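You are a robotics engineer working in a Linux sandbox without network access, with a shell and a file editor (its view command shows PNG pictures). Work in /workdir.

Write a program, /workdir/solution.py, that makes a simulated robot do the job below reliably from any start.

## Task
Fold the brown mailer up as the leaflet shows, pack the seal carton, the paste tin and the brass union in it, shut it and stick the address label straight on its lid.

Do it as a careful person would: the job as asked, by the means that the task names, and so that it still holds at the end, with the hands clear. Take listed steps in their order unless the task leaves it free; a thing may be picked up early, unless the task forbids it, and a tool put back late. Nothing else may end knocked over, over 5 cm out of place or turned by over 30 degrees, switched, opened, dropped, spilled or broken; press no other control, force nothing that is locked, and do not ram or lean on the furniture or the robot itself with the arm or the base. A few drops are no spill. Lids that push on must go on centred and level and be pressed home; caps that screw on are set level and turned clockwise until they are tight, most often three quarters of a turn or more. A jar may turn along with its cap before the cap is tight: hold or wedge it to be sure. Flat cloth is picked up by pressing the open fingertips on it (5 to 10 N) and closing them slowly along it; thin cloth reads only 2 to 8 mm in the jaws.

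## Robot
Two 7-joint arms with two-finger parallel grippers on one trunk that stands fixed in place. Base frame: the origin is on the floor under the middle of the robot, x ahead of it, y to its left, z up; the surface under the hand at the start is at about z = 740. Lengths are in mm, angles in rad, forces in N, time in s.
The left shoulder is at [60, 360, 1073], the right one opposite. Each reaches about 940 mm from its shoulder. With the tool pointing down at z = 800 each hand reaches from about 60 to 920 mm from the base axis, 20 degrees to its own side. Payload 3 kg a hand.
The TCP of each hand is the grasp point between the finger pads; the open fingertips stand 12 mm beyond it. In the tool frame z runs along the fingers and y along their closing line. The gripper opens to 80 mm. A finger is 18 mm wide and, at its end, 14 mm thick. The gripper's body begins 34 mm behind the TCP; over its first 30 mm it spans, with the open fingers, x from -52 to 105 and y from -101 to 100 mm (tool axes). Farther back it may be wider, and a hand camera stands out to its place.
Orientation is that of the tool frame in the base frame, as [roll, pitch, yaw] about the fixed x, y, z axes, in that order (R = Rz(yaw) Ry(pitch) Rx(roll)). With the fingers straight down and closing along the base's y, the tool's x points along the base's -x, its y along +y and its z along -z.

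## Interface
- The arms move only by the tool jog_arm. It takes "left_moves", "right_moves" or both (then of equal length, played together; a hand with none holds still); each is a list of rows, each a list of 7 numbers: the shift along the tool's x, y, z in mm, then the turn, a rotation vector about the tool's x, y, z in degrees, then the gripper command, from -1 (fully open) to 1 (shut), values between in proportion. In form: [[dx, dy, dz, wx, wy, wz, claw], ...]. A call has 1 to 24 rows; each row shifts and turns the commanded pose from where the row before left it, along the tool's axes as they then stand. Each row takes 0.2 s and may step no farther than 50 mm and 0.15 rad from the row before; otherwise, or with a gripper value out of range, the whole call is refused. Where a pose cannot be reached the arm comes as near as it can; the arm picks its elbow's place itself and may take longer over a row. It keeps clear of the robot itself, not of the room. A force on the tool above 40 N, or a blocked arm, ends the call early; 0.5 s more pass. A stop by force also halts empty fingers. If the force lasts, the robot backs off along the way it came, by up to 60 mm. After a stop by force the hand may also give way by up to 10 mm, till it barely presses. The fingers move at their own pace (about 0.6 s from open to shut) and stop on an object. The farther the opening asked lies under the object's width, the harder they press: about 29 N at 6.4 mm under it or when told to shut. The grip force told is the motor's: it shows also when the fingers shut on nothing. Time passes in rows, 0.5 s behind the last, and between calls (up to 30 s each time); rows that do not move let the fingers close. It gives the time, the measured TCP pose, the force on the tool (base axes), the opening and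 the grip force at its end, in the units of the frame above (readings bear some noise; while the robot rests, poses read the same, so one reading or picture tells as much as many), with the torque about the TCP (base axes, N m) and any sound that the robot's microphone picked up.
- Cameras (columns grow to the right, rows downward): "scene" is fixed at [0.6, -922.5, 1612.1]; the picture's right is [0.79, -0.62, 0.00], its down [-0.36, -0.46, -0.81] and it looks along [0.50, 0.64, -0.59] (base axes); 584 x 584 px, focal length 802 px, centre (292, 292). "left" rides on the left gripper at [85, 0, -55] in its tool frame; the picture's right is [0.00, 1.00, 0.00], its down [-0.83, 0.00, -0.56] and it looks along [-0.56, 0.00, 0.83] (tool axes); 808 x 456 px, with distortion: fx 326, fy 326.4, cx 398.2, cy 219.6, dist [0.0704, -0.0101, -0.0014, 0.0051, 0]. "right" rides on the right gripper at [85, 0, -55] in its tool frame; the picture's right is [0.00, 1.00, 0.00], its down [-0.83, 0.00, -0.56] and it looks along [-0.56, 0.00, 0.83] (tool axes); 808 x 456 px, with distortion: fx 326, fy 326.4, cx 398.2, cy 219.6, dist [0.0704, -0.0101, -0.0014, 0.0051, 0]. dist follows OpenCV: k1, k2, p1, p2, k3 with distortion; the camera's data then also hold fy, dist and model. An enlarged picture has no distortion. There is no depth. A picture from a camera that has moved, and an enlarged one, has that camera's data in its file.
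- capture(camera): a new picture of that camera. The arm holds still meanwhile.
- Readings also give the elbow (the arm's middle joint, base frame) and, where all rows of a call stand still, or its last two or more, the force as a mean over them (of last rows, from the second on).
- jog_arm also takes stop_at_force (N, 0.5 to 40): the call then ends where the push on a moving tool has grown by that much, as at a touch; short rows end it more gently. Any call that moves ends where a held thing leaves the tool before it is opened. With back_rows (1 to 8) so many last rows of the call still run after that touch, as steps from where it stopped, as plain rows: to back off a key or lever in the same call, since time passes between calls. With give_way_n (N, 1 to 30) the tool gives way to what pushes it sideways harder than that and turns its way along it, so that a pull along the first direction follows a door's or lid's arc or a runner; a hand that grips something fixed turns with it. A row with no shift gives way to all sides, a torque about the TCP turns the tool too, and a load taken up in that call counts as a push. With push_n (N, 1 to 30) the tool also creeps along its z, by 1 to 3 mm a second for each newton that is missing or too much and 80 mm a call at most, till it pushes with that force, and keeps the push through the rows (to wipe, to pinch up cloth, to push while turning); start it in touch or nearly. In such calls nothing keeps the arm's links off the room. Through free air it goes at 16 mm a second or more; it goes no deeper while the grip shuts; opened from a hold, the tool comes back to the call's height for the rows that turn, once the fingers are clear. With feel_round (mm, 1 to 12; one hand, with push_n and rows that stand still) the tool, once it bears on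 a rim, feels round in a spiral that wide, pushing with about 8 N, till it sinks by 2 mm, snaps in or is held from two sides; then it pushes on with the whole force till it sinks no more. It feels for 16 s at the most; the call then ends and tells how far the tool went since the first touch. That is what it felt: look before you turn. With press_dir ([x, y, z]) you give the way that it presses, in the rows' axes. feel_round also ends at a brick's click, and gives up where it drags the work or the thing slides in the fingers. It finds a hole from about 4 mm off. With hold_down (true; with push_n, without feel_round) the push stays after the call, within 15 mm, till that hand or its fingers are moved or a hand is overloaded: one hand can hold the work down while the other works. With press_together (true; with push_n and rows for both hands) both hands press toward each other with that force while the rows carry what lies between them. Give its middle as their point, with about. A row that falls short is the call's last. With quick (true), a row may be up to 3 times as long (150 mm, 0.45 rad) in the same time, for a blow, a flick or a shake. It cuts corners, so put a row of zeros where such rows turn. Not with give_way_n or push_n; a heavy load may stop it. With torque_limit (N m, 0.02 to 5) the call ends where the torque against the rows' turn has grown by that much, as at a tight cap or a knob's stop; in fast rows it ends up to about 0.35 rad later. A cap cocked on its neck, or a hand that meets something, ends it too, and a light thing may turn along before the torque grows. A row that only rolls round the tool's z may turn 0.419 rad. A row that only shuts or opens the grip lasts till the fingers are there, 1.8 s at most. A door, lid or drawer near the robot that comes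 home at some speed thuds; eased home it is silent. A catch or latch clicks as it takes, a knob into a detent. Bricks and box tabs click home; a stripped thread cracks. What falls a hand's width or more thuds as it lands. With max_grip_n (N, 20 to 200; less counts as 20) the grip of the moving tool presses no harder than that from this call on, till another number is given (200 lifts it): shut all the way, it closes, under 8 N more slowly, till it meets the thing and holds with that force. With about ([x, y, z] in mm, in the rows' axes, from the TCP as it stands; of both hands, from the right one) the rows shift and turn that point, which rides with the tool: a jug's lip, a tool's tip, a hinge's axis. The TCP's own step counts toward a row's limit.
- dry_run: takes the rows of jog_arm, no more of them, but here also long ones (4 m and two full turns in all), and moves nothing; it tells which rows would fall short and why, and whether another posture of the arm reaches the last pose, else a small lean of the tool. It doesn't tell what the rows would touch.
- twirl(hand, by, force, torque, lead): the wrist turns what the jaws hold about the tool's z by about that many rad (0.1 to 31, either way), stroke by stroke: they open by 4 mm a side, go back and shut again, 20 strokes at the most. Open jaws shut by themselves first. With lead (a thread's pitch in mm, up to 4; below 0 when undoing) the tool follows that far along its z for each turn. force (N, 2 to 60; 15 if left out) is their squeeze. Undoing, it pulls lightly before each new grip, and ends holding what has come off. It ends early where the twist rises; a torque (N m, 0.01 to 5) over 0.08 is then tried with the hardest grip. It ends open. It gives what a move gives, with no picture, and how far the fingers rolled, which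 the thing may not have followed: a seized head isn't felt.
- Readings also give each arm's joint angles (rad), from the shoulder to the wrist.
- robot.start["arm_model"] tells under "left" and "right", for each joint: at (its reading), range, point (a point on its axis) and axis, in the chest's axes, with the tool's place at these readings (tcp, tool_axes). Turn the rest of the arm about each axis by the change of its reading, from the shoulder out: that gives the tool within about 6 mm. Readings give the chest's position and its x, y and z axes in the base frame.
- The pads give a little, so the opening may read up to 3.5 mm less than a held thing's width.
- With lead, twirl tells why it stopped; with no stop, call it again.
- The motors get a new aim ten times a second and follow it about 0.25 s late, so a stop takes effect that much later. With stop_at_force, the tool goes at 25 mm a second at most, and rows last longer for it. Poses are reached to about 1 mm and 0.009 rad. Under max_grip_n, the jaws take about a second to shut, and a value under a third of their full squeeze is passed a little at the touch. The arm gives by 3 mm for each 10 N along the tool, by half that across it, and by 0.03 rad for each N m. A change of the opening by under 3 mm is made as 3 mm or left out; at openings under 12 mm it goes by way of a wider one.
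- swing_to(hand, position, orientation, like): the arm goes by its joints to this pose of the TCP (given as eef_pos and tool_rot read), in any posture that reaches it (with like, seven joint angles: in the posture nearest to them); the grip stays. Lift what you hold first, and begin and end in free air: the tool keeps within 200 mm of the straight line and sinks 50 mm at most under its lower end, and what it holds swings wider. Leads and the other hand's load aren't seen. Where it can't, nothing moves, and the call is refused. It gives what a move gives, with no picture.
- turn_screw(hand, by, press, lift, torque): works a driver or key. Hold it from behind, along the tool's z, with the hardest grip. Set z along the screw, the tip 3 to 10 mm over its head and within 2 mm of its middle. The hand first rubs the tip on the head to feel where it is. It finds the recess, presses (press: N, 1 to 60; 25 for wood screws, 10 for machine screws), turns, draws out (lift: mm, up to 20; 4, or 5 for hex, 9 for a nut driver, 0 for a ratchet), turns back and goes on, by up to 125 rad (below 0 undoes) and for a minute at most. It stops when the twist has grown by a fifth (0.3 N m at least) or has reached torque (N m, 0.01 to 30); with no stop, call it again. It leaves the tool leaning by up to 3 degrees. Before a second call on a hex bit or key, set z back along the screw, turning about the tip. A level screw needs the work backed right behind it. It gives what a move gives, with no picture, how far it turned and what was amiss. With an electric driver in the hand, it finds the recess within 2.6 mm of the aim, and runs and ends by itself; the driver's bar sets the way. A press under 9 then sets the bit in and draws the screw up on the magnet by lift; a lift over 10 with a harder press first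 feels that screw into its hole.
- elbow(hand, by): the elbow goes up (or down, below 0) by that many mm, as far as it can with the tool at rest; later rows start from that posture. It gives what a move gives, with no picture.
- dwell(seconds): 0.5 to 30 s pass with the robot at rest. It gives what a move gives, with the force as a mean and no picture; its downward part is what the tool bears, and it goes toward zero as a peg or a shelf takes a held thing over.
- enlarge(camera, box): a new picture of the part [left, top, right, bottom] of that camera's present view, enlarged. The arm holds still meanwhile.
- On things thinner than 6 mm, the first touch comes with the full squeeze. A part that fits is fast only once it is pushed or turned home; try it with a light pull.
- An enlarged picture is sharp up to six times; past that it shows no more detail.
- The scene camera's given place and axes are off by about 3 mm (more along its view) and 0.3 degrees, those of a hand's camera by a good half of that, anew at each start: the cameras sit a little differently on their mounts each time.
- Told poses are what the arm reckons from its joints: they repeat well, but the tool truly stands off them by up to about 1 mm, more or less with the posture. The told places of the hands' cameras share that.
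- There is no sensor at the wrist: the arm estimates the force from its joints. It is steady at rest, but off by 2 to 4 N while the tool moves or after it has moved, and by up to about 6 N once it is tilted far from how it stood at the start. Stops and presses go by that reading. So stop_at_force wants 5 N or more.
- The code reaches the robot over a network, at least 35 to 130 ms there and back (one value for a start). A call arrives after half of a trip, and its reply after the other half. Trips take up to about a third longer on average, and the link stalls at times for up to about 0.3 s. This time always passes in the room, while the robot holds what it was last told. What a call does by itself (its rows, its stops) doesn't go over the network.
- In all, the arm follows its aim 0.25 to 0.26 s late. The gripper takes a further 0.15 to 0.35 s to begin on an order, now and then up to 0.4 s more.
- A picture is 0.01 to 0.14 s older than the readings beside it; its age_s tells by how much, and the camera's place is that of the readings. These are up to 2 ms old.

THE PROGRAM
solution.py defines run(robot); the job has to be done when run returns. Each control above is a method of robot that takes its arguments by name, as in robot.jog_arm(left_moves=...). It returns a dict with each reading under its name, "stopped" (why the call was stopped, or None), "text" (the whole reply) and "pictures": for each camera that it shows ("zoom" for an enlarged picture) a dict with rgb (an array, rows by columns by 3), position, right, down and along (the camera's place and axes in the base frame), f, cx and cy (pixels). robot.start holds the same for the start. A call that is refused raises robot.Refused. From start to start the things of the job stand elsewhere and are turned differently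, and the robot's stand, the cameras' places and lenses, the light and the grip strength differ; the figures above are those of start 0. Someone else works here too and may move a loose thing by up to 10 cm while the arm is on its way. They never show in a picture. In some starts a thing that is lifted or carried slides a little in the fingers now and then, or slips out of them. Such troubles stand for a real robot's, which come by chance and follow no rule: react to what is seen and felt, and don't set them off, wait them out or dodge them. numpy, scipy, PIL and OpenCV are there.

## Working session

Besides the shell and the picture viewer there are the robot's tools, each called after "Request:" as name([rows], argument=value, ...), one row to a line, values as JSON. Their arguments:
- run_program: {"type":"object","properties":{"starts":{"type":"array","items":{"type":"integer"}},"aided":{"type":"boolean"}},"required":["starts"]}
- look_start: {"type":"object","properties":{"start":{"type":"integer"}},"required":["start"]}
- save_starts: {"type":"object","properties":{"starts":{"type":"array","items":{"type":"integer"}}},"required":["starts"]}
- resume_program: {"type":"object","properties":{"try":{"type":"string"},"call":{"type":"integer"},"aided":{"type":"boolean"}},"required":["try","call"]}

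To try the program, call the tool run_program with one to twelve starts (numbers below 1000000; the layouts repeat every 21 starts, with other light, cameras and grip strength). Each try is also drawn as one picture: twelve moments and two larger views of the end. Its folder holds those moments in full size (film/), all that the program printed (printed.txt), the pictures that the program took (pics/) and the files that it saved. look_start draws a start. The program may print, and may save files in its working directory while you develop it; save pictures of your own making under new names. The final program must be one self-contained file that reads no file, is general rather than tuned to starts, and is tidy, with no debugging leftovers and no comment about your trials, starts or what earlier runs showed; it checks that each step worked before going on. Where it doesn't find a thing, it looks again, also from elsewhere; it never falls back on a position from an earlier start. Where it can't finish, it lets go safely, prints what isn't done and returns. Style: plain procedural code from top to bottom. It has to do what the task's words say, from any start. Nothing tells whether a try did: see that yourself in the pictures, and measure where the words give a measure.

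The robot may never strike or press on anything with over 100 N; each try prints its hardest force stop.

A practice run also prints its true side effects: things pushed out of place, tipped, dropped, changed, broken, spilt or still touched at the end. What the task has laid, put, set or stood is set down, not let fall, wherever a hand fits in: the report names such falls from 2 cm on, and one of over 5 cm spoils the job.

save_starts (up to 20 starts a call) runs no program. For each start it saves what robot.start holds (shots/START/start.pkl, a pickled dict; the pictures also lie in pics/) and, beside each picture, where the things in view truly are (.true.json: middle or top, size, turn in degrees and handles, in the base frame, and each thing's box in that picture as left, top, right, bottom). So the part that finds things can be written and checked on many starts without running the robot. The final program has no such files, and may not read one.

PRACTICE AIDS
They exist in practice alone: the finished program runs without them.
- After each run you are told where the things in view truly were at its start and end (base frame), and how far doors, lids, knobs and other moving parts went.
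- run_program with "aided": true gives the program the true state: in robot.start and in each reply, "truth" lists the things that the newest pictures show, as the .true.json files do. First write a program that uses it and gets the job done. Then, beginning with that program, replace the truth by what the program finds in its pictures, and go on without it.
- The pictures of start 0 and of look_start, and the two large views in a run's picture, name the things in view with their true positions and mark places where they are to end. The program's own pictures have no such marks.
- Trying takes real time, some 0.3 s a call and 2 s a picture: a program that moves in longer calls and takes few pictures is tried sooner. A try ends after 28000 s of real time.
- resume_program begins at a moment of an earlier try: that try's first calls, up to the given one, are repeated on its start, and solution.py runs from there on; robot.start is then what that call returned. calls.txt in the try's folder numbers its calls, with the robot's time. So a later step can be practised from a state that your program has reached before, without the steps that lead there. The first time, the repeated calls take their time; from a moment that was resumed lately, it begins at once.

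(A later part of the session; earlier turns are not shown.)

```bash
cd /workdir; cat src/a_base.py src/g_shut.py src/x_main.py
```

```text
from contextlib import suppress
from types import SimpleNamespace

import cv2
import numpy as np
from scipy.ndimage import binary_fill_holes
from scipy.optimize import minimize
from scipy.spatial.transform import Rotation as Rot

# Sides are +1 (right) and -1 (left). The mailer's frame has its origin on the table under the middle of
# the bottom panel, x along the long side to the right, y toward the lid and z up.
HAND = {1: "right", -1: "left"}
TIP, THICK, WIDE = 12.3, 14.3, 18.0     # fingertip beyond the TCP, its thickness and its width
NARROW, OPEN = 6.0, 78.0                # jaw openings for pushing with both fingers or with one
HALF = 53.5                             # middle of the bottom to the front and back creases
X, Y, Z = np.eye(3)
SHOULDER = np.array([60.0, 360.0])      # of the left arm, which handles the goods
FAR, SIDE = 960.0, 525.0                 # how far ahead and to either side the job's things are sought
WORK_X, WORK_Y = 560.0, 150.0           # where the mailer is folded, clear of the feeder
SIZE = {"seal carton": (60, 40), "paste tin": (49, 49), "brass union": (46, 20)}

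S = SimpleNamespace(robot=None, read={}, aim={}, gap={}, mount={s: np.zeros(3) for s in HAND},
                    table=740.0, edge=520.0, origin=None, axes=None, folds={}, goods={}, label=None, clicks=0,
                    mover=1)


class Failed(Exception):
    """A step could not be brought to its end."""


class Stopped(Failed):
    """A move ended early."""


def spin(axis, degrees):
    axis = np.asarray(axis, float)
    return Rot.from_rotvec(np.radians(degrees) * axis / np.linalg.norm(axis)).as_matrix()


def unit(degrees):
    return np.array([np.cos(np.radians(degrees)), np.sin(np.radians(degrees))])


def heading(v):
    return float(np.degrees(np.arctan2(v[1], v[0])))


def wrap(degrees, period=360.0):
    return (degrees + period / 2) % period - period / 2


# ---------------------------------------------------------------- moving the arms

def note(reply):
    S.read.update({k: v for k, v in reply.items() if k != "pictures"})
    S.clicks += sum(line.count("click") for line in reply.get("text", "").splitlines() if line.startswith("heard"))
    return reply


def measured(s):
    h = HAND[s]
    return np.array(S.read[h + "_eef_pos"], float), Rot.from_euler("xyz", S.read[h + "_tool_rot"]).as_matrix()


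def force(s):
    return np.array(S.read[HAND[s] + "_wrist_force"], float)


def opening(s):
    return S.read[HAND[s] + "_opening"]


def claw(gap):
    return float(np.clip(1 - gap / 40, -1, 1))


def move(s, *poses, step=45.0, still=0, **options):
    """Take one hand through poses (point, axes, opening); None keeps a part."""
    p, R = S.aim[s]
    rows, S.mover = [], s
    for pose in poses:
        q, Q, gap = (tuple(pose) + (None, None))[:3]
        q = p if q is None else np.asarray(q, float)
        Q = R if Q is None else Q
        S.gap[s] = S.gap[s] if gap is None else gap
        w = Rot.from_matrix(R.T @ Q).as_rotvec()
        n = max(1, int(np.ceil(max(np.linalg.norm(q - p) / step, np.linalg.norm(w) / 0.14))))
        for _ in range(n):
            rows.append([*map(float, R.T @ (q - p) / n), *map(float, np.degrees(w) / n), claw(S.gap[s])])
            R = R @ Rot.from_rotvec(w / n).as_matrix()
        p, R = q, Q
    rows += [[0.0] * 6 + [claw(S.gap[s])]] * still
    for i in range(0, len(rows), 24):
        reply = note(S.robot.jog_arm(**{HAND[s] + "_moves": rows[i:i + 24]}, **options))
        if reply["stopped"] or "out of reach" in reply["text"]:
            debug_stop(s, reply, p)
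            for side in (HAND if reply["stopped"] else [s]):
                S.aim[side] = measured(side)
            raise Stopped(reply["stopped"] or "the %s hand did not reach its pose" % HAND[s])
    S.aim[s] = p, R


def jaws(s, gap):
    return move(s, (None, None, gap), still=3)


def bite(s, thinnest, thickest):
    """Shut the jaws, and make sure by their opening that they hold what they should."""
    move(s, (None, None, 0), still=5)
    log("bite", opening(s))
    if not thinnest <= opening(s) <= thickest:
        raise Stopped("the %s hand missed its grip" % HAND[s])


def wait(seconds):
    note(S.robot.dwell(seconds=seconds))


def press(s, newtons, hold=False):
    """Creep along the fingers till they push with this force; with hold the push stays on."""
    for last in (False, False, True):
        try:
            return move(s, still=6, push_n=newtons, **({"hold_down": True} if hold else {}))
        except Stopped:
            if last:
                raise


def back_off(s, distance=40.0):
    """Draw the hand back along its fingers, and take its aim from where it then stands."""
    p, R = S.aim[s]
    move(s, (p - distance * R[:, 2],), step=20, still=1)
    S.aim[s] = measured(s)


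def upright(camera):
    """Fingers straight down, with the hand's camera toward this direction of the base frame."""
    x = np.array([camera[0], camera[1], 0.0]) / np.hypot(camera[0], camera[1])
    return np.column_stack([x, np.cross(-Z, x), -Z])


def tilt_of(R):
    axis = np.cross(-Z, R[:, 2])
    return axis / max(np.linalg.norm(axis), 1e-9) * np.arccos(np.clip(-R[2, 2], -1, 1))


def travel(s, pose):
    """Go straight to a pose in free air. The wrist turns by way of the outward side, clear of its stop."""
    (p, R), (q, Q) = S.aim[s], pose[:2]
    tilts = [tilt_of(A) for A in (R, Q)]
    middles = [53 + s * heading(point[:2] - SHOULDER * (1, -s)) for point in (p, q)]
    turns = [m + wrap(s * (heading(Rot.from_rotvec(-t).apply(A[:, 0])) - 180) - m)
             for m, t, A in zip(middles, tilts, (R, Q))]
    n = int(abs(turns[1] - turns[0]) // 30) + 1
    way = [(p + (q - p) * u, Rot.from_rotvec(tilts[0] + (tilts[1] - tilts[0]) * u).as_matrix()
            @ upright(unit(180 + s * (turns[0] + (turns[1] - turns[0]) * u))), *pose[2:])
           for u in np.arange(1, n + 1) / n]
    return move(s, *way)


def swing(s, pose):
    """Go by the joints to a pose in free air, in the arm's easy posture; this unwinds shoulder and wrist."""
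    with suppress(S.robot.Refused):
        note(S.robot.swing_to(hand=HAND[s], position=pose[0].tolist(), like=[0.3, 0.1, 0.0, 2.3, 0.0, 0.9, -1.3],
                              orientation=Rot.from_matrix(pose[1]).as_euler("xyz").tolist()))
        S.aim[s] = measured(s)


# ---------------------------------------------------------------- poses in the mailer's frame

def place_mailer(x, y, yaw):
    S.origin, S.axes = np.array([x, y, S.table]), spin(Z, yaw)


def at(x, y, z):
    return S.origin + S.axes @ [x, y, z]


def tool(camera, lean=(0, 0)):
    """Tool axes with the camera toward one direction and the hand leaning toward another by so many degrees."""
    R = upright(S.axes @ [*camera, 0])
    if np.hypot(*lean) > 0:
        R = spin(np.cross(Z, S.axes @ [*lean, 0]), np.hypot(*lean)) @ R
    return R


def tips(point, R, gap, finger=None, depth=0.0):
    """The pose with the middle of the fingertips at a point, or else with the tip of the finger that lies
    toward a given direction there, at some depth behind its pad."""
    p = at(*point) - TIP * R[:, 2]
    if finger is not None:
        p = p - R[:, 1] * np.sign(R[:, 1] @ S.axes @ [*finger, 0]) * (gap / 2 + depth)
    return p, R, gap


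def swung(pose, pivot, axis, degrees):
    """A pose turned about an axis of the mailer's frame."""
    T, c = spin(S.axes @ axis, degrees), at(*pivot)
    return (c + T @ (pose[0] - c), T @ pose[1], *pose[2:])


def drawn_back(pose, distance):
    return (pose[0] - distance * pose[1][:, 2], *pose[1:])


def rise(s, height):
    """Bring a hand straight up, if it is lower than this over the table."""
    move(s, (np.append(S.aim[s][0][:2], max(S.aim[s][0][2], S.table + height)),))


def aside(s, R=None, gap=None):
    """Bring a hand to its waiting place beside the mailer and turn it there. A wrist that has flipped over
    while the hand leant toward the shoulder is unwound on the way."""
    place = np.array([S.origin[0], -s * (max(-s * S.origin[1], -s * WORK_Y) + 290), S.table + 130])
    rise(s, 130)
    if abs(S.read[HAND[s] + "_joint angles"][4]) > 1.6:
        move(s, (place,), (place + [0, -s * 40, 100],))
        swing(s, (S.aim[s][0], upright((0, -s))))
    travel(s, (place, S.aim[s][1] if R is None else R, gap))


def free_hands():
    """After a move that ended early: draw that hand back while the other still holds the card, then the other."""
    for s in 2 * [S.mover, -S.mover]:
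        if S.aim[s][0][2] < S.table + 110:
            with suppress(Stopped):
                jaws(s, max(S.gap[s], 40))
                back_off(s, 70)
        with suppress(Stopped):
            aside(s)


# ---------------------------------------------------------------- shutting

LID_CREASE = np.array([55.5, 59.8])     # y and z, with the back wall standing
LID, TUCK = 103.4, 51.3


def take_side_wall(s):
    grip = tips((s * 90, -24, 34), tool((0, -1), (0, -22)), 40)
    aside(-s)
    aside(s, grip[1], 40)
    move(s, (at(s * 200, -60, 110),), drawn_back(grip, 55))
    move(s, grip, step=12)
    bite(s, 5, 15)
    move(s, (grip[0] - 2 * Z,), step=1.5)


def leave_side_wall(s):
    jaws(s, 40)
    back_off(s, 55)
    move(s, (at(s * 200, -60, 110),))
    aside(s)


def fold_wing(s):
    def pushing(angle):
        x, off = around(82, 38, angle)
        give = np.interp(angle, [0, 60, 90, 150], [0, -4, 0, 6])
        R = tool((0, -1), (s * 25, np.interp(angle, [100, 150], [0, -15])))
        return tips((s * x, LID_CREASE[0] - off + give, LID_CREASE[1] + 50), R, OPEN, (-s, 0), THICK / 2)

    fetch_mailer()
    take_side_wall(-s)
    aside(s, pushing(0)[1], OPEN)
    move(s, (pushing(-25)[0] + s * 50 * S.axes[:, 0],), pushing(-25))
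    move(s, *[pushing(a) for a in range(-10, 81, 10)], step=8)
    report("wing 80")
    move(s, *[pushing(a) for a in range(90, 161, 10)], step=8)
    wait(8)
    report("wing")
    move(s, *[pushing(a) for a in range(150, 59, -15)], step=10)
    aside(s)
    leave_side_wall(-s)
    report("wing rest")


def backstop(s, off=0.0, x=60):
    """A fingertip behind the back wall, which keeps the mailer from sliding away."""
    return tips((s * x, HALF + 9 + off, 48), tool((0, -1), (s * 28, 25)), 60, (-s, 0), THICK / 2)


def set_backstop(s):
    aside(s, backstop(s)[1], 60)
    move(s, (backstop(s, 25)[0] + S.axes @ [s * 90, 0, 20],), backstop(s, 15))
    move(s, backstop(s), step=5)


def leave_backstop(s):
    move(s, backstop(s, 15), (backstop(s, 25)[0] + S.axes @ [s * 90, 0, 20],))
    aside(s)


def on_tuck(lid, tuck, along, off=1.5):
    """The y and z of a point of the tuck flap, or off its outer face, with the lid and the flap at these angles."""
    return LID_CREASE + LID * unit(90 + lid) + along * unit(90 + lid + tuck) + off * unit(lid + tuck)


def fold_tuck():
    """Take the tuck flap by its faces and roll it forward."""
    lid = max(S.folds["lid"], 0)
    crease, present = (28, *on_tuck(lid, 0, 0, 0)), lid + S.folds["tuck"]

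    def held(angle, gap=0.0):
        return swung((at(*crease) + 36 * Z, tool((1, 0), (3, 0)), gap), crease, X, angle)

    aside(1, tool((1, 0)), 60)
    set_backstop(-1)
    move(1, (at(200, 45, 260),), drawn_back(held(0, 60), 60), drawn_back(held(present, 60), 45))
    move(1, held(present, 60), step=12)
    bite(1, *CARD)
    with suppress(Stopped):
        move(1, *[held(a) for a in np.arange(present, lid + 88, 4)])
    wait(6)
    report("tuck")
    move(1, *[held(lid + a) for a in range(72, 47, -8)])
    jaws(1, 30)
    back_off(1, 45)
    move(1, (S.aim[1][0] + 50 * Z,), (at(200, 25, 250), tool((1, 0))))
    leave_backstop(-1)
    report("tuck rest")


def guiding(lid, tuck, off=1.5):
    """The pose in which a fingertip on the tuck flap holds the lid and the flap at these angles."""
    y, z = on_tuck(lid, tuck, 25, off)
    z += THICK * max(0, np.tan(np.radians(90 - min(lid + tuck, 90))))
    lean = np.interp(lid + tuck, [90, 160], [32, 5]), np.interp(lid + tuck, [110, 170], [0, -27])
    return tips((-41, y, z + 3), tool((1, 0), lean), 30, (0, 1), THICK)


def tuck_in():
    """Lead the tuck flap in behind the front wall with one fingertip. A millimetre changes the flap's angle by
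    degrees, so what the arm gives under the load is made up for at each step."""
    present = np.array([S.folds["lid"], S.folds["tuck"]])
    way = np.maximum(present, [(12, 0), (25, 53), (36, 62), (43, 75), (47, 90), (49, 103), (51, 113), (56, 117),
                               (63, 116), (69, 111), (74, 106)])
    above = guiding(*present, 15)
    travel(1, (at(200, 25, 250), *above[1:]))
    set_backstop(-1)
    move(1, (above[0] + S.axes @ [40, 0, 30],), above)
    move(1, guiding(*present), *[guiding(*angles) for angles in way[:3]], step=4)
    move(-1, backstop(-1, 4, 50), backstop(-1, 4, 37), backstop(-1, 0, 37), step=6)
    report("36")
    for lid, tuck in way[3:]:
        point, R, _ = guiding(lid, tuck)
        give = np.clip(S.aim[1][0] - measured(1)[0], -4, 4)
        move(1, (point + give, R), step=4)
        log("give", S.axes.T @ give)
        report("%d %d" % (lid, tuck))
    move(1, (S.aim[1][0] + S.axes @ [0, -24, 4],), step=5)
    report("free")
    move(1, (S.aim[1][0] + 60 * Z,))
    leave_backstop(-1)


def press_lid():
    y, z = LID_CREASE + 94 * unit(90 + S.folds["lid"])
    above, low = [tips((0, *point), tool((1, 0), (12, 0)), NARROW) for point in ((y, z + 25), (-38, 68))]
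    aside(-1)
    travel(1, (above[0] + 60 * Z, *above[1:]))
    move(1, above)
    move(1, low, step=5, stop_at_force=12)
    report("lid low")
    press(1, 12)
    wait(10)
    report("lid pressed")
    back_off(1, 60)
    report("lid rest")


def shut_lid():
    if S.folds["lid"] < 60 or S.folds["tuck"] < 85:
        tuck_in()
        inspect(dict(lid=73, tuck=103))
    if S.folds["lid"] >= 60 and S.folds["tuck"] >= 85:
        press_lid()


# ---------------------------------------------------------------- the job

def fold(action, expected, least):
    """Repeat an action till some creases are seen to stand at least so far folded."""
    for _ in range(3):
        try:
            action()
        except Stopped:
            free_hands()
        inspect(expected)
        if all(S.folds[name] >= least[name] for name in least):
            return
    raise Failed("it did not stay folded: " + ", ".join(least))


def fold_walls():
    fold(lambda: (square_blank(), fold_front()), dict(bottom=0, front=68, back=22, lid=0), dict(front=55, back=12))
    checkpoint("front")
    fold(fold_back, dict(bottom=0, front=68, back=86, lid=0), dict(back=72))
    checkpoint("back")


def fold_in_ears():
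    for s in (-1, 1):
        ears = [HAND[s] + " front ear", HAND[s] + " back ear"]
        fold(lambda: fold_ears(s), dict(dict.fromkeys(ears, 94), front=68, back=75, lid=0), dict.fromkeys(ears, 70))
        checkpoint("ears%d" % s)


def close_sides():
    for s in (1, -1):
        panels, clicks = [HAND[s] + part for part in (" outer", " top", " inner")], S.clicks
        for _ in range(2):
            fold(lambda: fold_side(s), dict(dict.fromkeys(panels, 90), front=90, back=90, lid=0),
                 dict(zip(panels, (82, 45, 45))))
            if S.clicks >= clicks + 2:
                break
        checkpoint("side%d" % s)


def shut_mailer():
    for s in (-1, 1):
        fold(lambda: fold_wing(s), {HAND[s] + " wing": 96, "lid": 2, "tuck": 0}, {HAND[s] + " wing": 80})
        checkpoint("wing%d" % s)
    fold(fold_tuck, dict(lid=2, tuck=48), dict(tuck=33))
    checkpoint("tuck")
    fold(shut_lid, dict(lid=90, tuck=90), dict(lid=84, tuck=75))
    checkpoint("shut")
```

```bash
cd /workdir; cat src/b_see.py src/c_find.py src/y_debug.py src/h_label.py; cat go.sh res.sh build.sh
```

```text
# ---------------------------------------------------------------- seeing
# A thing is a list of convex pieces. It is found by moving its outline over the pictures till it covers as
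# many pixels of its colour, and as few others, as it can.

def block(x, y, z):
    return np.array([(a, b, c) for a in x for b in y for c in z], float)


def prism(outline, low, high):
    return np.array([(x, y, z) for x, y in outline for z in (low, high)], float)


def placed(pieces, x, y, yaw, z=0.0):
    R = spin(Z, yaw)
    return [piece @ R.T + [x, y, S.table + z] for piece in pieces]


def cover(view, pieces):
    """The pixels of a view that these pieces cover."""
    mask = np.zeros(view.shape, np.uint8)
    for piece in pieces:
        q = (piece - view.position) @ view.lens
        if q[:, 2].max() > 20:
            u = np.clip(q[:, :2] / np.maximum(q[:, 2:], 20) * view.focal + view.centre, -8000, 8000)
            cv2.fillConvexPoly(mask, cv2.convexHull((u * 16).astype(np.int32)), 1, shift=4)
    return mask


def robot_pieces(s):
    """What can hide things from a hand's camera: its own fingers, and the other hand with its forearm."""
    def fingers(side):
        half = opening(side) / 2
        return [prism([(-12, k * (half - 3)), (12, k * (half - 3))], 14, 14).tolist()
                + block((-12, 12), (k * (half - 3), k * (half + 17)), (-8, 14)).tolist()
                + block((-14, 14), (k * half, k * (half + 34)), (-36,)).tolist() for k in (1, -1)]

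    (p, R), (q, Q) = measured(s), measured(-s)
    cube = block(*[(-1, 1)] * 3)
    hand = [block((-56, 25), (-105, 105), (-32, -110)), block((0, 114), (-18, 18), (-45, -110)),
            block((-60, 60), (-60, 60), (-110, -280))]
    forearm = np.vstack([q - 212 * Q[:, 2] + 95 * cube, S.read[HAND[-s] + "_elbow"] + 80 * cube])
    return ([np.array(piece) @ R.T + p for piece in fingers(s)]
            + [np.array(piece) @ Q.T + q for piece in fingers(-s) + hand] + [forearm])


def rate(value, low, high):
    return np.clip(2 * (value - low) / (high - low) - 1, -1, 1).astype(np.float32)


def look(s):
    """A picture from a hand's camera, with each pixel rated from -1 to 1 for the colours of the job."""
    move(s, still=1)
    shot = note(S.robot.capture(camera=HAND[s]))["pictures"][HAND[s]]
    focal = np.array([shot["f"], shot.get("fy", shot["f"])])
    centre = np.array([shot["cx"], shot["cy"]]) - 0.5
    matrix = np.array([[focal[0], 0, centre[0]], [0, focal[1], centre[1]], [0, 0, 1]])
    rgb = np.dstack([shot["rgb"], np.ones(shot["rgb"].shape[:2])]).astype(np.float32)
    rgb = cv2.undistort(rgb, matrix, np.array(shot.get("dist", np.zeros(5)), float))
    view = SimpleNamespace(shape=rgb.shape[:2], focal=focal, centre=centre,
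                           position=shot["position"] + measured(s)[1] @ S.mount[s],
                           lens=np.column_stack([shot["right"], shot["down"], shot["along"]]))
    rows, columns = np.indices(view.shape)
    rays = np.dstack([(columns - centre[0]) / focal[0], (rows - centre[1]) / focal[1], np.ones(view.shape)])
    rays = rays @ view.lens.T
    reach = (view.position[2] - S.table) / np.maximum(-rays[..., 2], 1e-3)
    view.ground = view.position[:2] + rays[..., :2] * reach[..., None]
    view.clear = (rgb[..., 3] > 0.99) & (cover(view, robot_pieces(s)) == 0)
    x, y = view.ground[..., 0], view.ground[..., 1]
    view.known = view.clear & (x > S.edge + 4) & (x < FAR) & (np.abs(y) < SIDE)

    red, green, blue = cv2.GaussianBlur(rgb[..., :3], (0, 0), 0.7).transpose(2, 0, 1) + 6
    warm, gold = np.array([red - green, green - blue]) / np.clip(green / 105, 0.35, 1)
    bare = view.known & (green >= np.percentile(green[view.known], 35))
    bare &= (warm <= np.percentile(warm[bare], 10) + 9)
    warm, gold = warm - np.median(warm[bare]), gold - np.median(gold[bare])
    view.light = np.log(green / np.median(green[bare]))
    brown = min(np.median(np.append(warm[view.known & (warm > 8)], 20)), 24)
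    card, yellow, glare = rate(warm, 0.25 * brown, 0.68 * brown), rate(gold - 0.8 * warm, 8, 24), rate(view.light, 0.08, 0.2)
    sheen = np.minimum(card, rate(view.light, -0.15, 0))
    view.rated = {"card": np.minimum(card, -yellow),
                  "blue": np.maximum(rate(-warm - gold, 15, 55), glare * 0.45 - 0.55),
                  "yellow": np.maximum(yellow, np.maximum(sheen, glare) * 0.45 - 0.55),
                  "brass": np.maximum(yellow, np.maximum(card, glare) * 0.45 - 0.55),
                  "dark": np.maximum(rate(view.light, -0.8, -1.3),
                                     np.minimum(rate(view.light, -0.1, -0.3), rate(-warm - gold, 6, 20))),
                  "white": rate(view.light, -0.38, -0.02)}
    view.rated["paper"] = np.minimum(view.rated["white"], -card)
    seen = (view.rated["card"] > 0) & view.known
    view.rated["card"][binary_fill_holes(seen) & ~seen] = 1
    view.rated = {colour: rated * view.known for colour, rated in view.rated.items()}
    return view


def score(views, colour, pieces):
    masks = [cover(view, pieces) for view in views]
    return sum(cv2.mean(view.rated[colour], mask)[0] * cv2.countNonZero(mask) for view, mask in zip(views, masks))


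def match(views, colour, pieces):
    """How much of what these pieces cover has their colour, from -1 to 1."""
    seen = sum(np.count_nonzero(cover(view, pieces) & view.known) for view in views)
    return score(views, colour, pieces) / (seen + 30)


def fit(merit, guesses, steps, tries=4):
    """The numbers with the highest merit, sought from the best few of some guesses."""
    def misfit(numbers):
        return -merit(*numbers)

    def refined(numbers, size):
        simplex = np.vstack([numbers, numbers + size * np.diag(steps)])
        return minimize(misfit, numbers, method="Nelder-Mead",
                        options={"initial_simplex": simplex, "xatol": 0.15, "fatol": 5, "maxfev": 70 * len(steps)}).x

    best = min((refined(guess, 1.0) for guess in sorted(np.array(guesses, float), key=misfit)[:tries]), key=misfit)
    return refined(best, -0.4)


def calibrate(s, view):
    """Measure how far a hand's camera sits off its told place, by where it sees the black finger pads."""
    (p, R), half = measured(s), opening(s) / 2
    view.rated["pad"] = rate(view.light, -0.3, -0.8)
    profile = [(-8.2, -5), (10, -5), (-8.2, 8.7), (10, 8.7), (-3, 12.2), (3, 12.2)]
    pads = [np.array([(x, k * y, z) for x, z in profile for y in (half, half + 8.7)]) for k in (1, -1)]
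    S.mount[s] += fit(lambda *shift: score([view], "pad", [(pad - shift) @ R.T + p for pad in pads]),
                      [(0, 0, 0)], (2, 2, 2))


def patches(views, colour, height, count):
    """Where the largest patches of a colour lie, taken at some height over the table."""
    found = []
    for view in views:
        mask = cv2.morphologyEx((view.rated[colour] > 0.2).astype(np.uint8), cv2.MORPH_OPEN, np.ones((3, 3)))
        _, labels, stats, _ = cv2.connectedComponentsWithStats(mask)
        for k in 1 + np.argsort(-stats[1:, cv2.CC_STAT_AREA])[:count]:
            ground = view.ground[labels == k]
            spot = (ground.min(0) + ground.max(0)) / 2
            found.append(spot + (view.position[:2] - spot) * height / (view.position[2] - S.table))
    return found


def mailer(folds):
    """The mailer's panels in its own frame, with its creases at these angles. The bottom's own angle is how
    far the mailer has rocked back onto its lid."""
    def both(*half):
        return [*half, *[(-x, y) for x, y in half]]

    panels = [("bottom", None, (0, -1), -HALF, both((93.3, -HALF), (93.3, HALF))),
              ("front", "bottom", (0, -1), HALF, both((90, -HALF), (90, -112.5))),
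              ("back", "bottom", (0, 1), HALF, both((90, HALF), (90, 111.8))),
              ("lid", "back", (0, 1), 111.8, both((82, 111.8), (82, 215.2))),
              ("tuck", "lid", (0, 1), 215.2, both((77, 215.2), (77, 249), (71, 260.5), (59, 266.5)))]
    ear = np.array([(90, 56.5), (90, 109.5), (114, 108), (139.5, 94), (139.5, 58)])
    wing = np.array([(82, 114), (82, 208.5), (131, 191), (131, 157), (115, 135), (105, 124), (95, 117)])
    for s, side in HAND.items():
        def strip(*corners):
            return [(s * x, k * y) for x, y in corners for k in (1, -1)]

        panels += [(side + " front ear", "front", (s, 0), 90, ear * (s, -1)),
                   (side + " back ear", "back", (s, 0), 90, ear * (s, 1)),
                   (side + " wing", "lid", (s, 0), 82, wing * (s, 1)),
                   (side + " outer", "bottom", (s, 0), 93.3, strip((93.3, 55), (151.2, 55))),
                   (side + " top", side + " outer", (s, 0), 151.2, strip((151.2, 55), (158.1, 55))),
                   (side + " inner", side + " top", (s, 0), 158.1, strip((158.1, 51), (215.5, 48)))]
    frames, pieces = {None: (np.eye(3), np.zeros(3))}, []
    for name, parent, (x, y), distance, outline in panels:
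        R, shift = frames[parent]
        T = spin((y, -x, 0), folds[name]) if name in folds else np.eye(3)
        crease = np.array([x * distance, y * distance, 1.5])
        frames[name] = R, shift = R @ T, shift + R @ (crease - T @ crease)
        pieces.append(prism(outline, 0, 3) @ R.T + shift)
    return pieces


# ---------------------------------------------------------------- finding the things

COLOUR = {"seal carton": "blue", "paste tin": "yellow", "brass union": "brass"}
MIDDLE = (0, 45, 0)                     # the middle of the flat blank, in its own frame


def find_edge(views):
    """How far ahead the table begins: where the dark floor gives way to its pale top."""
    steps = []
    for view in views:
        x, y = view.ground[..., 0], view.ground[..., 1]
        for strip in range(-450, 450, 50):
            near = view.clear & (y >= strip) & (y < strip + 50) & (x >= 350) & (x < 590)
            bins = ((x[near] - 350) // 3).astype(int)
            count = np.bincount(bins, minlength=80)
            light = np.bincount(bins, np.clip(view.light[near], -0.8, 0), 80) / np.where(count, count, np.nan)
            rises = np.nan_to_num(np.convolve(light, [1, 1, 1, -1, -1, -1], "valid") / 3)
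            if rises.max() > 0.25:
                steps.append(350 + 3 * (rises.argmax() + 3))
    return float(np.median(steps)) if len(steps) > 5 else None


def find_blank(views):
    flat = mailer(S.folds)
    spots = patches(views, "card", 0, 1)
    if spots:
        guesses = [(*(np.median(spots, 0) + (dx, dy) - MIDDLE[1] * unit(yaw + 90)), yaw)
                   for dx in range(-90, 61, 30) for dy in range(-90, 91, 30) for yaw in range(0, 360, 15)]
        pose = fit(lambda *pose: score(views, "card", placed(flat, *pose)), guesses, (25, 25, 8))
        log("blank", pose, match(views, "card", placed(flat, *pose)))
        if match(views, "card", placed(flat, *pose)) > 0.8:
            place_mailer(*pose)
            return True
    return False


def find_mailer(views, expected):
    """Measure where the mailer lies and how far some of its creases are folded. A crease that the outline
    tells nothing about is taken to stand as expected."""
    names, hoped = list(expected), np.array(list(expected.values()), float)
    trust = np.array([3 if name.split()[0] in HAND.values() else 15 for name in names])

    def pieces(x, y, yaw, *angles):
        return placed(mailer({**S.folds, **dict(zip(names, angles))}), x, y, yaw)

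    def merit(*numbers):
        return score(views, "card", pieces(*numbers)) - trust @ np.abs(numbers[3:] - hoped)

    best = max(([*(S.origin[:2] + (dx, dy)), heading(S.axes[:, 0]), *angles]
                for angles in (hoped, [S.folds.get(name, 0) for name in names])
                for dx in range(-100, 101, 25) for dy in range(-100, 101, 25)), key=lambda numbers: merit(*numbers))
    for _ in range(2):
        best[:3] = fit(lambda *pose: merit(*pose, *best[3:]), [best[:3]], (10, 10, 6))
        for k in range(3, len(best)):
            best[k] = max(range(-10, 126, 5), key=lambda angle: merit(*best[:k], angle, *best[k + 1:]))
    best = fit(merit, [best], (2, 2, 1) + (5,) * len(names))
    log("mailer", best[:3], match(views, "card", pieces(*best)), dict(zip(names, best[3:])))
    if match(views, "card", pieces(*best)) < 0.85:
        return False
    place_mailer(*best[:3])
    S.folds.update(zip(names, best[3:]))
    return True


def good_shape(name):
    long, short = np.array(SIZE[name]) / 2
    if name == "paste tin":
        return prism([long * unit(a) for a in range(0, 360, 20)], 0, 17)
    if name == "brass union":
        return np.array([(x, *(9 * unit(a) + (0, 8.5))) for x in (-long, long) for a in range(0, 360, 60)])
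    return block((-long, long), (-short, short), (0, 17))


def filled(view, colour, pieces):
    """Whether the outline of some pieces is filled with a colour, or with that colour and its glare."""
    rated = view.rated[colour][cover(view, pieces) > 0]
    return rated.size > 40 and np.mean((rated > -0.5) & (rated != 0)) > 0.62 and np.mean(rated > 0.2) > 0.06


def find_goods(views, near=(0, 0), within=np.inf):
    """The goods that these views show near some spot, each with its own spot and its turn. The union has the
    tin's colour and would fit inside it, so the tin is struck out before the union is sought."""
    found = {}
    for name, colour in COLOUR.items():
        shape = good_shape(name)
        for view in views:
            view.rated[colour][np.linalg.norm(view.ground - near, axis=2) > within] = 0
        guesses = [(*spot, yaw) for spot in patches(views, colour, 10, 3)
                   for yaw in ([0] if name == "paste tin" else range(0, 180, 45))]
        if guesses:
            pose = fit(lambda *pose: score(views, colour, placed([shape], *pose)), guesses, (6, 6, 15), 6)
            if any(filled(view, colour, placed([shape], *pose)) for view in views):
                log(name, pose, match(views, colour, placed([shape], *pose)))
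                found[name] = pose[:2], pose[2]
        if name == "paste tin" and name in {**S.goods, **found}:
            tin = placed([1.2 * shape - 2 * Z], *{**S.goods, **found}[name][0], 0)
            for view in views:
                view.rated["brass"][cover(view, tin) > 0] = -1
    return found


def find_label(views):
    """Find the middle of the label on its feeder, and the heading from its free end to its stuck end."""
    feeder, label = [block((-1, 104), (-58, 58), (0, 74))], [block((-37, 37), (-27, 27), (75,))]

    def merit(*pose):
        return score(views, "dark", placed(feeder, *pose)) + 2 * score(views, "white", placed(label, *pose))

    guesses = [(*(spot - 50 * unit(yaw)), yaw) for spot in patches(views, "dark", 50, 2) for yaw in range(-90, 91, 20)]
    if guesses:
        pose = fit(merit, guesses, (10, 10, 8))
        log("label", pose, match(views, "white", placed(label, *pose)))
        if match(views, "dark", placed(feeder, *pose)) > 0 and match(views, "white", placed(label, *pose)) > 0.6:
            S.label = pose
            return True
    return False


def look_ahead(s, x, y):
    rise(s, 260)
    travel(s, (np.array([x, y, S.table + 300]), upright((-1, 0)), OPEN))
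    return look(s)


def survey():
    for s in HAND:
        calibrate(s, look_ahead(s, 470, 60 - s * 210))
    views = []
    for x, spread in ((470, 210), (660, 260), (430, 330), (580, 350)):
        fresh = [look_ahead(s, x, 60 - s * spread) for s in HAND]
        edge = find_edge(views + fresh)
        if edge is not None and abs(edge - S.edge) > 6:
            S.edge = edge
            views, fresh = [], [look(s) for s in HAND]
        views += fresh
        S.goods = find_goods(views)
        if edge is not None and len(S.goods) == len(SIZE) and find_blank(views) and find_label(views):
            return
    raise Failed("the table's edge, the blank, the three goods and the label were not all seen")


def look_from_side(s, height=250):
    pose = at(0, 25, height) + [0, -s * 200, 0], upright((0, -s)), OPEN
    rise(s, 130)
    travel(s, pose)
    swing(s, pose)
    return look(s)


def inspect(expected=None):
    """Look at the mailer from both sides, and again from higher up if that does not show it."""
    for height in (250, 340, 290):
        try:
            views = [look_from_side(s, height) for s in HAND]
            if find_mailer(views, expected) if expected else find_blank(views):
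                return
        except Stopped:
            free_hands()
    raise Failed("the mailer was lost from sight")


import pickle
np.set_printoptions(precision=1, suppress=True, linewidth=200)
D = SimpleNamespace(truth={}, fresh={}, k=0, n=0, calls=-1, quiet=True)
_note = note
def note(reply):
    D.calls += 1
    if reply.get("truth"):
        D.fresh = {t["name"]: t for t in reply["truth"]}; D.truth.update(D.fresh)
    for l in reply.get("text", "").split("\n"):
        if l.startswith("heard"): print("   ", l)
    if "left_joint angles" in reply:
        with open("joints.txt", "a") as f: print("%.1f" % reply["time"], np.round(reply["left_joint angles"], 2).tolist(), np.round(reply["right_joint angles"], 2).tolist(), np.array(reply["left_wrist_force"]), np.array(reply["right_wrist_force"]), file=f)
    D.last = reply
    return _note(reply)
_look = look
def look(s):
    view = _look(s); D.k += 1
    P = dict(D.last["pictures"][HAND[s]]); P["rgb"] = cv2.imencode(".png", np.ascontiguousarray(P["rgb"]))[1]
    pickle.dump((s, {**S.read, "pictures": {HAND[s]: P}, "all": dict(D.truth), "S": state()}), open("v%03d.pkl" % D.k, "wb"))
    return view
def state(): return {k: v for k, v in vars(S).items() if k not in ("robot", "read")}
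def checkpoint(name):
    note(S.robot.dwell(seconds=0.5)) if 0 else move(1 if S.gap[1] > 1 else -1, still=1)
    pickle.dump((state(), D.truth, D.calls, D.k), open("cp_%s.pkl" % name.replace(" ", "_"), "wb")); print("== %s: call %d t=%.0f v%d" % (name, D.calls, S.read["time"], D.k))
def restore(robot, blob):
    st, D.truth, calls, D.k = pickle.loads(blob); vars(S).update(st); S.robot = robot; note(robot.start); D.calls = calls
def debug_stop(s, reply, p):
    known = ('time', 'left_', 'right_', 'chest', 'left joints', 'right joints', 'stop')
    print("  !!", HAND[s], "t=%.0f" % reply["time"], (reply["stopped"] or "")[:90], "err", measured(s)[0] - p,
          [l[55:170] for l in reply["text"].split("\n") if not l.startswith(known)], np.array(S.read[HAND[s] + "_joint angles"]))
def short(n): return n[13:].replace("right ", "R").replace("left ", "L").replace(" wall", "").replace("front", "f").replace("back", "b").replace(" ear", "E").replace("lid wing", "wing").replace("wall ", "")
def angles(seen):
    return " ".join("%s=%.0f" % (short(n), t["now"]) for n, t in sorted(seen.items()) if "now" in t and abs(t["now"]) > 1.5 and abs(t["now"] - 90) > (3.5 if "ear" in n or "inner" in n or "outer" in n or "top" in n else -1))
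def report(tag, cams=("left", "right")):
    if D.quiet is True or (D.quiet and tag not in D.quiet): return
    seen = {}
    for c in cams:
        note(S.robot.capture(camera=c)); seen.update(D.fresh)
    m = D.truth["brown mailer"]
    print("%-14s t=%.0f" % (tag, S.read["time"]), angles(seen),
          "| d", (S.axes.T @ (np.array(m["centre"]) - S.origin)).round(), m["yaw"], m["tilt"], "L", (S.axes.T @ force(-1)).round(), "R", (S.axes.T @ force(1)).round(), "o %.0f %.0f" % (opening(-1), opening(1)))
show = report
def tname(n):
    side, _, part = n.partition(" ")
    return "brown mailer " + ({"front": "front wall", "back": "back wall", "lid": "lid", "tuck": "tuck flap", "bottom": "bottom"}[n] if not part else side + " " + {"wing": "lid wing", "outer": "outer wall", "inner": "inner wall", "top": "wall top"}.get(part, part))
def log(tag, *a):
    if tag == "filled": return
    t = D.truth.get({"blank": "brown mailer", "mailer": "brown mailer", "label": "address label"}.get(tag, tag))
    if t is not None:
        e = np.array(a[0][:3]) - [*t["centre"][:2], t["yaw"] + 90 * (tag == "label")]; e[2] = wrap(e[2], 180 if tag in SIZE else 360) * (tag != "paste tin")
        if tag in SIZE and (tag not in D.fresh or a[1] < -0.05 or (abs(e) < 5).all()): return
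        print("  %s t=%.0f" % (tag, S.read["time"]), np.array(a[0]).round(), "err", e, "%.2f" % a[1],
              *["%s=%.0f/%.0f" % (short(tname(n)), v, D.truth.get(tname(n), {}).get("now", 999)) for n, v in (a[2].items() if tag == "mailer" else [])])
    else: print("  %s t=%.0f" % (tag, S.read["time"]), *[np.round(x, 2) if isinstance(x, (float, np.ndarray)) else {k: round(v) for k, v in x.items()} if isinstance(x, dict) else x for x in a])
def begin(robot):
    S.robot = robot; note(robot.start)
    for s in HAND:
        S.aim[s] = measured(s); S.gap[s] = opening(s)
def dev_look(s):
    look_from_side(s); print("  raised:", angles(D.fresh), "d", (S.axes.T @ (np.array(D.truth["brown mailer"]["centre"]) - S.origin)).round(), D.truth["brown mailer"]["yaw"])


# ---------------------------------------------------------------- the label

LABEL = (54.0, 74.0)
SLANT = 38.0                            # how far the fingers point down while they hold the label
LID_TOP = 60.0


def label_hold(point, along, gap):
    """The right hand's pose with its fingertips at a point, pointing along a heading and closing from above."""
    ahead = np.append(unit(along), 0)
    R = spin(np.cross(ahead, Z), 90 - SLANT) @ upright(unit(along - 90))
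    return point - TIP * R[:, 2], R, gap


def peel_label(centre, along):
    ahead = np.append(unit(along), 0)
    bite = centre - 21 * ahead + 6 * Z
    travel(1, label_hold(bite - 50 * ahead + 70 * Z, along, 34))
    move(1, label_hold(bite - 35 * ahead, along, 34))
    move(1, label_hold(bite, along, 34), step=10)
    move(1, (None, None, 0), still=5)
    show("grip")
    move(1, *[label_hold(bite + 11 * k * Z + 0.6 * k * k * ahead, along, 0) for k in (1, 2, 3, 4)], step=3)
    move(1, (S.aim[1][0] + 30 * Z,), step=8)
    show("free")


def stick_label():
    """Lay the label down from its far end, pin it there with the left hand and draw the right one out."""
    def held(y, z, gap=0):
        return label_hold(at(0, LABEL[1] / 2 + y, LID_TOP + z), heading(S.axes[:, 1]), gap)

    pin = tips((-8, 26, LID_TOP + 12), tool((-1, 0), (-35, 12)), 70, (0, -1), THICK / 2)
    aside(-1, pin[1], 70)
    move(1, held(-44, 90), step=25)
    move(1, held(-44, 46), step=10)
    move(1, held(-44, 39), held(-49, 32), held(-54, 22), held(-57, 13), step=2)
    show("low")
    move(-1, drawn_back(pin, 70), drawn_back(pin, 15))
    move(-1, (pin[0] - 9 * Z,), step=3)
    move(-1, (pin[0] - 12 * Z,), step=1)
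    show("pinned")
    move(1, held(-57, 13, 8), still=3)
    move(1, held(-66, 15, 10), held(-85, 15, 12), step=2)
    show("back")
    move(1, held(-110, 35, 12), step=10)
    move(-1, (pin[0] + 10 * Z,), step=5)
    back_off(-1, 70)
    aside(-1)
    show("off")


def smooth_label():
    def over(y, gap, z=10):
        return tips((0, y, LID_TOP + z), tool((0, -1)), gap)

    travel(1, over(28, NARROW, 60))
    for gap, row in ((NARROW, (28, 10, -9, -27)), (26, (-27, -9, 10, 28))):
        for y in row:
            move(1, over(y, gap), step=15)
            move(1, over(y, gap, 3), step=4)
            press(1, 8)
            back_off(1, 10)
    show("smooth")
    aside(1)
#!/bin/sh
# usage: go.sh 'python statements'  -> dev main
printf 'def run(robot):\n    begin(robot)\n    %s\n' "$1" > src/z_run.py; sh build.sh
#!/bin/sh
# usage: res.sh RUN checkpoint 'statements' -> dev main that resumes
python3 - "$@" <<'P'
import sys,pickle
run,cp,st=sys.argv[1:4];b=open(f'runs/{run}/cp_{cp}.pkl','rb').read()
open('src/z_run.py','w').write('def run(robot):\n    restore(robot, %r)\n    %s\n'%(b,st));print('call',pickle.loads(b)[2])
P
sh build.sh
cat src/a_base.py $(ls src/[b-x]_*.py) src/y_debug.py src/z_run.py > solution.py; python3 -m pyflakes solution.py 2>/dev/null; python3 -c "import ast;ast.parse(open('solution.py').read())"
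```

```bash
cd /workdir; cat src/d_goods.py src/e_square.py
```

```text
# ---------------------------------------------------------------- the goods

# Where each good goes in the mailer, and how far the hand leans there to keep clear of the open lid.
SLOTS = {"brass union": (15, -29, 0), "paste tin": (31, 9, 10), "seal carton": (-36, -8, 0)}


def grasp(spot, closing, lean, height, gap):
    """The left hand's pose over a spot, closing along a heading and leaning toward its camera."""
    camera = unit(160 + wrap(closing + 90 - 160, 180))
    R = spin(np.cross(Z, [*camera, 0]), lean) @ upright(camera)
    return np.array([*spot, S.table + height + 6]) - (TIP - 6) * R[:, 2], R, gap


def clearance(point, pieces):
    """How far a point of the table lies from the nearest of some pieces, seen from above."""
    return min(-cv2.pointPolygonTest(cv2.convexHull(piece[:, :2].astype(np.float32)), tuple(map(float, point)), True)
               for piece in pieces)


def other_goods(name):
    return [placed([good_shape(other)], *spot, yaw)[0] for other, (spot, yaw) in S.goods.items() if other != name]


def far_lean(spot):
    """The hand reaches far spots only when it leans back toward the robot."""
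    return float(np.clip((np.linalg.norm(spot - SHOULDER) - 770) / 3.5, 0, 26))


def easiest_grip(name):
    """The closing heading and the width across which a good is taken with room for both fingers."""
    (spot, yaw), (long, short) = S.goods[name], SIZE[name]
    across = heading(spot - SHOULDER) + 90

    def merit(grip):
        closing, width = grip
        room = min(clearance(spot + k * (width / 2 + 15) * unit(closing), other_goods(name)) for k in (1, -1))
        return min(room, 22) - abs(wrap(closing - across, 180)) * (0.03 + far_lean(spot) / 100)

    grips = [(across + a, long) for a in range(0, 180, 15)] if long == short else [(yaw, long), (yaw + 90, short)]
    return max(grips, key=merit)


def seek_good(name):
    """Look for a good from farther up, round the spot where it was last seen."""
    spot = S.goods[name][0]
    for dx, dy in ((-40, 0), (-130, 60), (-100, -70), (30, 40)):
        found = find_goods([look_ahead(-1, np.clip(spot[0] + dx, 440, 760), spot[1] + dy)], spot, 230)
        if name in found:
            S.goods[name] = found[name]
            return
    raise Failed("the %s was lost from sight" % name)


def pick(name, grip, lean=0.0):
    """Look at a good from close by and take it off the table. Gives the closing heading, the width and the lean."""
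    for _ in range(4):
        spot = S.goods[name][0]
        closing, width = grip(name)
        leaning = max(lean, far_lean(spot))
        travel(-1, grasp(spot, closing, leaning, 70, OPEN))
        found = find_goods([look(-1)], spot, 180)
        if name not in found:
            seek_good(name)
            continue
        S.goods[name] = found[name]
        if np.linalg.norm(found[name][0] - spot) < 15 and abs(wrap(grip(name)[0] - closing, 180)) < 20:
            spot, closing = found[name][0], grip(name)[0]
            travel(-1, grasp(spot, closing, leaning, 30, width + 16))
            move(-1, grasp(spot, closing, leaning, 5, None), step=5, stop_at_force=10)
            move(-1, (None, None, 0), still=7, max_grip_n=20)
            log("grip", name, width, opening(-1))
            if not width - 5 < opening(-1) < width + 4:
                raise Stopped("the %s is not in the jaws" % name)
            move(-1, grasp(spot, closing, leaning, 29, None), step=12)
            return closing, width, leaning
    raise Failed("the %s did not stay where it was seen" % name)


def release(gap):
    move(-1, (None, None, gap), still=3, max_grip_n=200)


def parking_merit(name, place):
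    """How well a spot lies out of the way of the blank, of the hands and of the other goods; 0 is good enough."""
    x, y = place
    blank = [at(0, 0, 0) + piece @ S.axes.T for piece in mailer({})]
    return min(0, x - 715, 850 - x, y - 355, 490 - y, np.linalg.norm(place - work_middle()) - 280,
               clearance(place, other_goods(name)) - 58, clearance(place, blank) - 40)


def work_middle():
    """Where the blank's middle lies when its front wall overhangs the table's edge."""
    return np.array([S.edge + 70 + MIDDLE[1], WORK_Y])


def park_goods():
    """Set the goods down where the folding will not disturb them."""
    places = [np.array([x, y], float) for x in range(725, 841, 15) for y in range(365, 486, 15)]
    aside(1)
    for _ in range(10):
        merits = {name: parking_merit(name, spot) for name, (spot, _) in S.goods.items()}
        name = min(merits, key=merits.get)
        if merits[name] > -8:
            return
        try:
            closing, width, lean = pick(name, easiest_grip)
            spot, yaw = S.goods[name]
            place = max(places, key=lambda place: parking_merit(name, place) + abs(place - [780, 425]).sum() / 200)
            move(-1, grasp(place, closing, lean, 29, 0), step=30)
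            move(-1, grasp(place, closing, lean, 6, 0), step=8)
            S.goods[name] = place, yaw
            release(width + 16)
            rise(-1, 80)
        except Stopped:
            release(OPEN)
            S.aim[-1] = measured(-1)
            S.goods[name] = S.aim[-1][0][:2], S.goods[name][1]
            seek_good(name)
    raise Failed("the goods could not be cleared from the blank's way")


def packing_grip(name):
    """The carton goes into the mailer held across its short side, the union by its ends."""
    yaw, (long, short) = S.goods[name][1], SIZE[name]
    return {"seal carton": (yaw + 90, short), "brass union": (yaw, long)}.get(name) or easiest_grip(name)


def in_mailer(name):
    """The outline of a good in the mailer's frame."""
    spot, yaw = S.goods[name]
    return (placed([good_shape(name)], *spot, yaw)[0] - S.origin) @ S.axes


def lies_inside(name):
    return np.all(np.abs(in_mailer(name).mean(0)[:2]) < (90, HALF))


def lies_well(name):
    """Whether a good leaves room for the wings and the tuck flap, which come down inside the walls."""
    x, y, _ = in_mailer(name).T
    return lies_inside(name) and np.abs(x).max() < 77 and y.min() > -45


def reaching_in(x, y, z, lean, gap, turn=0.0):
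    """The left hand's pose in the mailer, closing along its long side; z counts from the least height at which
    the hand's body clears the rim."""
    return tips((x, y - 0.18 * lean * max(z, 0) / 10, 16 + 0.43 * lean + z), tool(unit(turn - 90), (0, -lean)), gap)


def pass_the_lid():
    """Bring the left hand to a place from which it can go both before and behind the open lid."""
    rise(-1, 190)
    move(-1, (at(-260, -40, S.aim[-1][0][2] - S.table),))
    swing(-1, S.aim[-1])


def look_in(names):
    """Measure the open mailer from above, and those of some goods that are seen in it."""
    if (S.aim[-1][0] - S.origin) @ S.axes[:, 1] > 20:
        pass_the_lid()
    for x in (-20, -45, 5):
        rise(-1, 190)
        travel(-1, tips((x, -66, 185), tool((-1, 0)), OPEN))
        view = look(-1)
        if find_mailer([view], {"lid": 0}):
            found = {name: lie for name, lie in find_goods([view], S.origin[:2], 130).items() if name in names}
            S.goods.update(found)
            return found
    raise Failed("the mailer was lost from sight")


def bring_over(name):
    """Take a good off the table and carry it over the rim. It stays low as long as it can, in case it slips."""
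    _, y, lean = SLOTS[name]
    pass_the_lid()
    _, width, lean = pick(name, packing_grip, lean)
    travel(-1, reaching_in(-255, 110, 14 - 0.43 * lean, lean, 0))
    move(-1, reaching_in(-255, y, 14 - 0.43 * lean, lean, 0), reaching_in(-205, y - 10, 16, lean, 0))
    move(-1, reaching_in(-150, y - 10, 62, lean, 0), reaching_in(*SLOTS[name][:2], 62, lean, 0))
    return width, lean


def take_up(name):
    """Take hold of a good that lies in the mailer, and lift it over the others."""
    (x, y, _), (long, short) = in_mailer(name).mean(0), SIZE[name]
    yaw = wrap(S.goods[name][1] - heading(S.axes[:, 0]), 180) * (long != short)
    width, turn = (long if abs(yaw) < 45 else short), np.clip(wrap(yaw, 90), -15, 15)
    gap = min(width + 10 + long * np.sin(np.radians(abs(wrap(yaw, 90) - turn))), OPEN)
    x, y = np.clip(x, gap / 2 - 60, 60 - gap / 2), np.clip(y, -38, 12)
    lean = np.clip(y + 3, 0, 10)
    travel(-1, reaching_in(x, min(y, -10), 130, lean, gap, turn))
    move(-1, reaching_in(x, y, 60, lean, gap, turn), reaching_in(x, y, 25, lean, gap, turn), step=25)
    with suppress(Stopped):
        move(-1, reaching_in(x, y, -2, lean, gap, turn), step=4, stop_at_force=6)
    move(-1, (None, None, 0), still=7, max_grip_n=20)
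    log("regrip", name, width, opening(-1))
    if opening(-1) < short - 5:
        raise Stopped("the %s is not in the jaws" % name)
    move(-1, (S.aim[-1][0] + 22 * Z,), step=8)
    move(-1, reaching_in(*SLOTS[name][:2], 22, lean, 0), step=12)
    return opening(-1), lean


def pack():
    """Set the goods into the mailer one by one. One that slips is sought and taken up again."""
    set_down = set()
    fetch_mailer()
    aside(1)
    for _ in range(9):
        name = next((name for name in SLOTS if name not in set_down or not lies_well(name)), None)
        if name is None:
            return pass_the_lid()
        set_down.discard(name)
        try:
            width, lean = take_up(name) if lies_inside(name) else bring_over(name)
            move(-1, reaching_in(*SLOTS[name][:2], 22, lean, 0), step=25)
            move(-1, reaching_in(*SLOTS[name][:2], 2.5, lean, 0), step=4, stop_at_force=8)
            release(width + 6)
            set_down.add(name)
        except Stopped:
            release(min(opening(-1) + 8, OPEN))
            S.aim[-1] = measured(-1)
        if S.aim[-1][0][2] < S.table + 110:
            S.goods[name] = S.aim[-1][0][:2], S.goods[name][1]
            back_off(-1, 70)
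        if name not in look_in({name, *set_down}):
            set_down.discard(name)
            seek_good(name)
        log("packed", {n: in_mailer(n).mean(0)[0] for n in set_down}, {n: in_mailer(n).mean(0)[1] for n in set_down})
    raise Failed("the goods could not all be set into the mailer")


# ---------------------------------------------------------------- laying the blank square at the table's edge

# Edges at which a finger turns the blank anticlockwise, each as a point and the way it is pushed.
PUSHES = (((195, -49.5), (0, 1)), ((-195, 49.5), (0, -1)), ((77, 235), (-1, 0)), ((131, 174), (-1, 0)),
          ((-139.5, -77), (1, 0)), ((100, -110), (0, 1)))


def touch(s, pose, newtons, hold=False):
    """Come down to a pose that is a little above a surface, and press on that surface."""
    rise(s, 130)
    travel(s, drawn_back(pose, 110))
    move(s, drawn_back(pose, 12))
    move(s, pose, step=6)
    press(s, newtons, hold)


def slide_blank(shift):
    """Drag the blank under two fingertips. They slip on it by about a third."""
    aside(-1)
    R = spin(Y, -14) @ upright((-1, 0))
    touch(1, (at(*MIDDLE) + 9 * Z - TIP * R[:, 2], R, OPEN), 10)
    way = shift * min(1.45, 190 / np.linalg.norm(shift))
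    move(1, (S.aim[1][0] + [*way, 0],), step=6, push_n=10)
    back_off(1, 120)


def turn_blank(degrees):
    """Pin the blank's middle with the right hand and push one of its edges round with the left."""
    way, middle = np.sign(degrees), at(*MIDDLE)
    first, last = -2.0, np.degrees(np.arccos((S.edge + 28 - middle[0]) / 200))

    def stroke(push):
        """How far a push can go, between the right arm's place and the table's edge, and how handy it lies."""
        direction = heading(at(way * push[0][0], push[0][1], 0) - middle)
        room = (last - direction if way > 0 else direction - first) * (first <= direction <= last)
        return min(room, abs(degrees)), -abs(direction - 75)

    push = max(PUSHES, key=stroke)
    (x, y), (dx, dy) = push
    ahead = S.axes @ [way * dx, dy, 0]
    R = spin(np.cross(Z, ahead), 12) @ upright(way * np.cross(ahead, Z))
    contact = at(way * x, y, 10) - (NARROW / 2 + THICK) * ahead - TIP * R[:, 2]
    aside(-1)
    pin = spin(X, 24) @ upright((0, -1))
    touch(1, (middle + 10 * Z - TIP * pin[:, 2], pin, NARROW), 9, hold=True)
    touch(-1, (contact - 8 * ahead, R, NARROW), 6)
    contact[2] = measured(-1)[0][2] + 0.4
    back_off(-1, 6)
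    move(-1, (contact - 8 * ahead, R), step=1.5)
    turns = [spin(Z, way * a) for a in np.linspace(0, stroke(push)[0] + 2, 2 + int(stroke(push)[0] / 4))]
    move(-1, *[(middle + T @ (contact - middle), T @ R) for T in turns], step=8)
    move(-1, (S.aim[-1][0] - 5 * turns[-1] @ ahead + 6 * Z,), step=4)
    back_off(-1, 120)
    aside(-1)
    back_off(1, 120)


def square_blank():
    for _ in range(14):
        inspect()
        shift, turn = work_middle() - at(*MIDDLE)[:2], wrap(-90 - heading(S.axes[:, 0]))
        try:
            if not (-35 if abs(turn) > 3.5 else -8) < shift[0] < 8 or abs(shift[1]) > 15:
                slide_blank(shift)
            elif abs(turn) > 3.5:
                turn_blank(turn)
            else:
                return
        except Stopped:
            free_hands()
    raise Failed("the blank could not be laid square at the table's edge")
```

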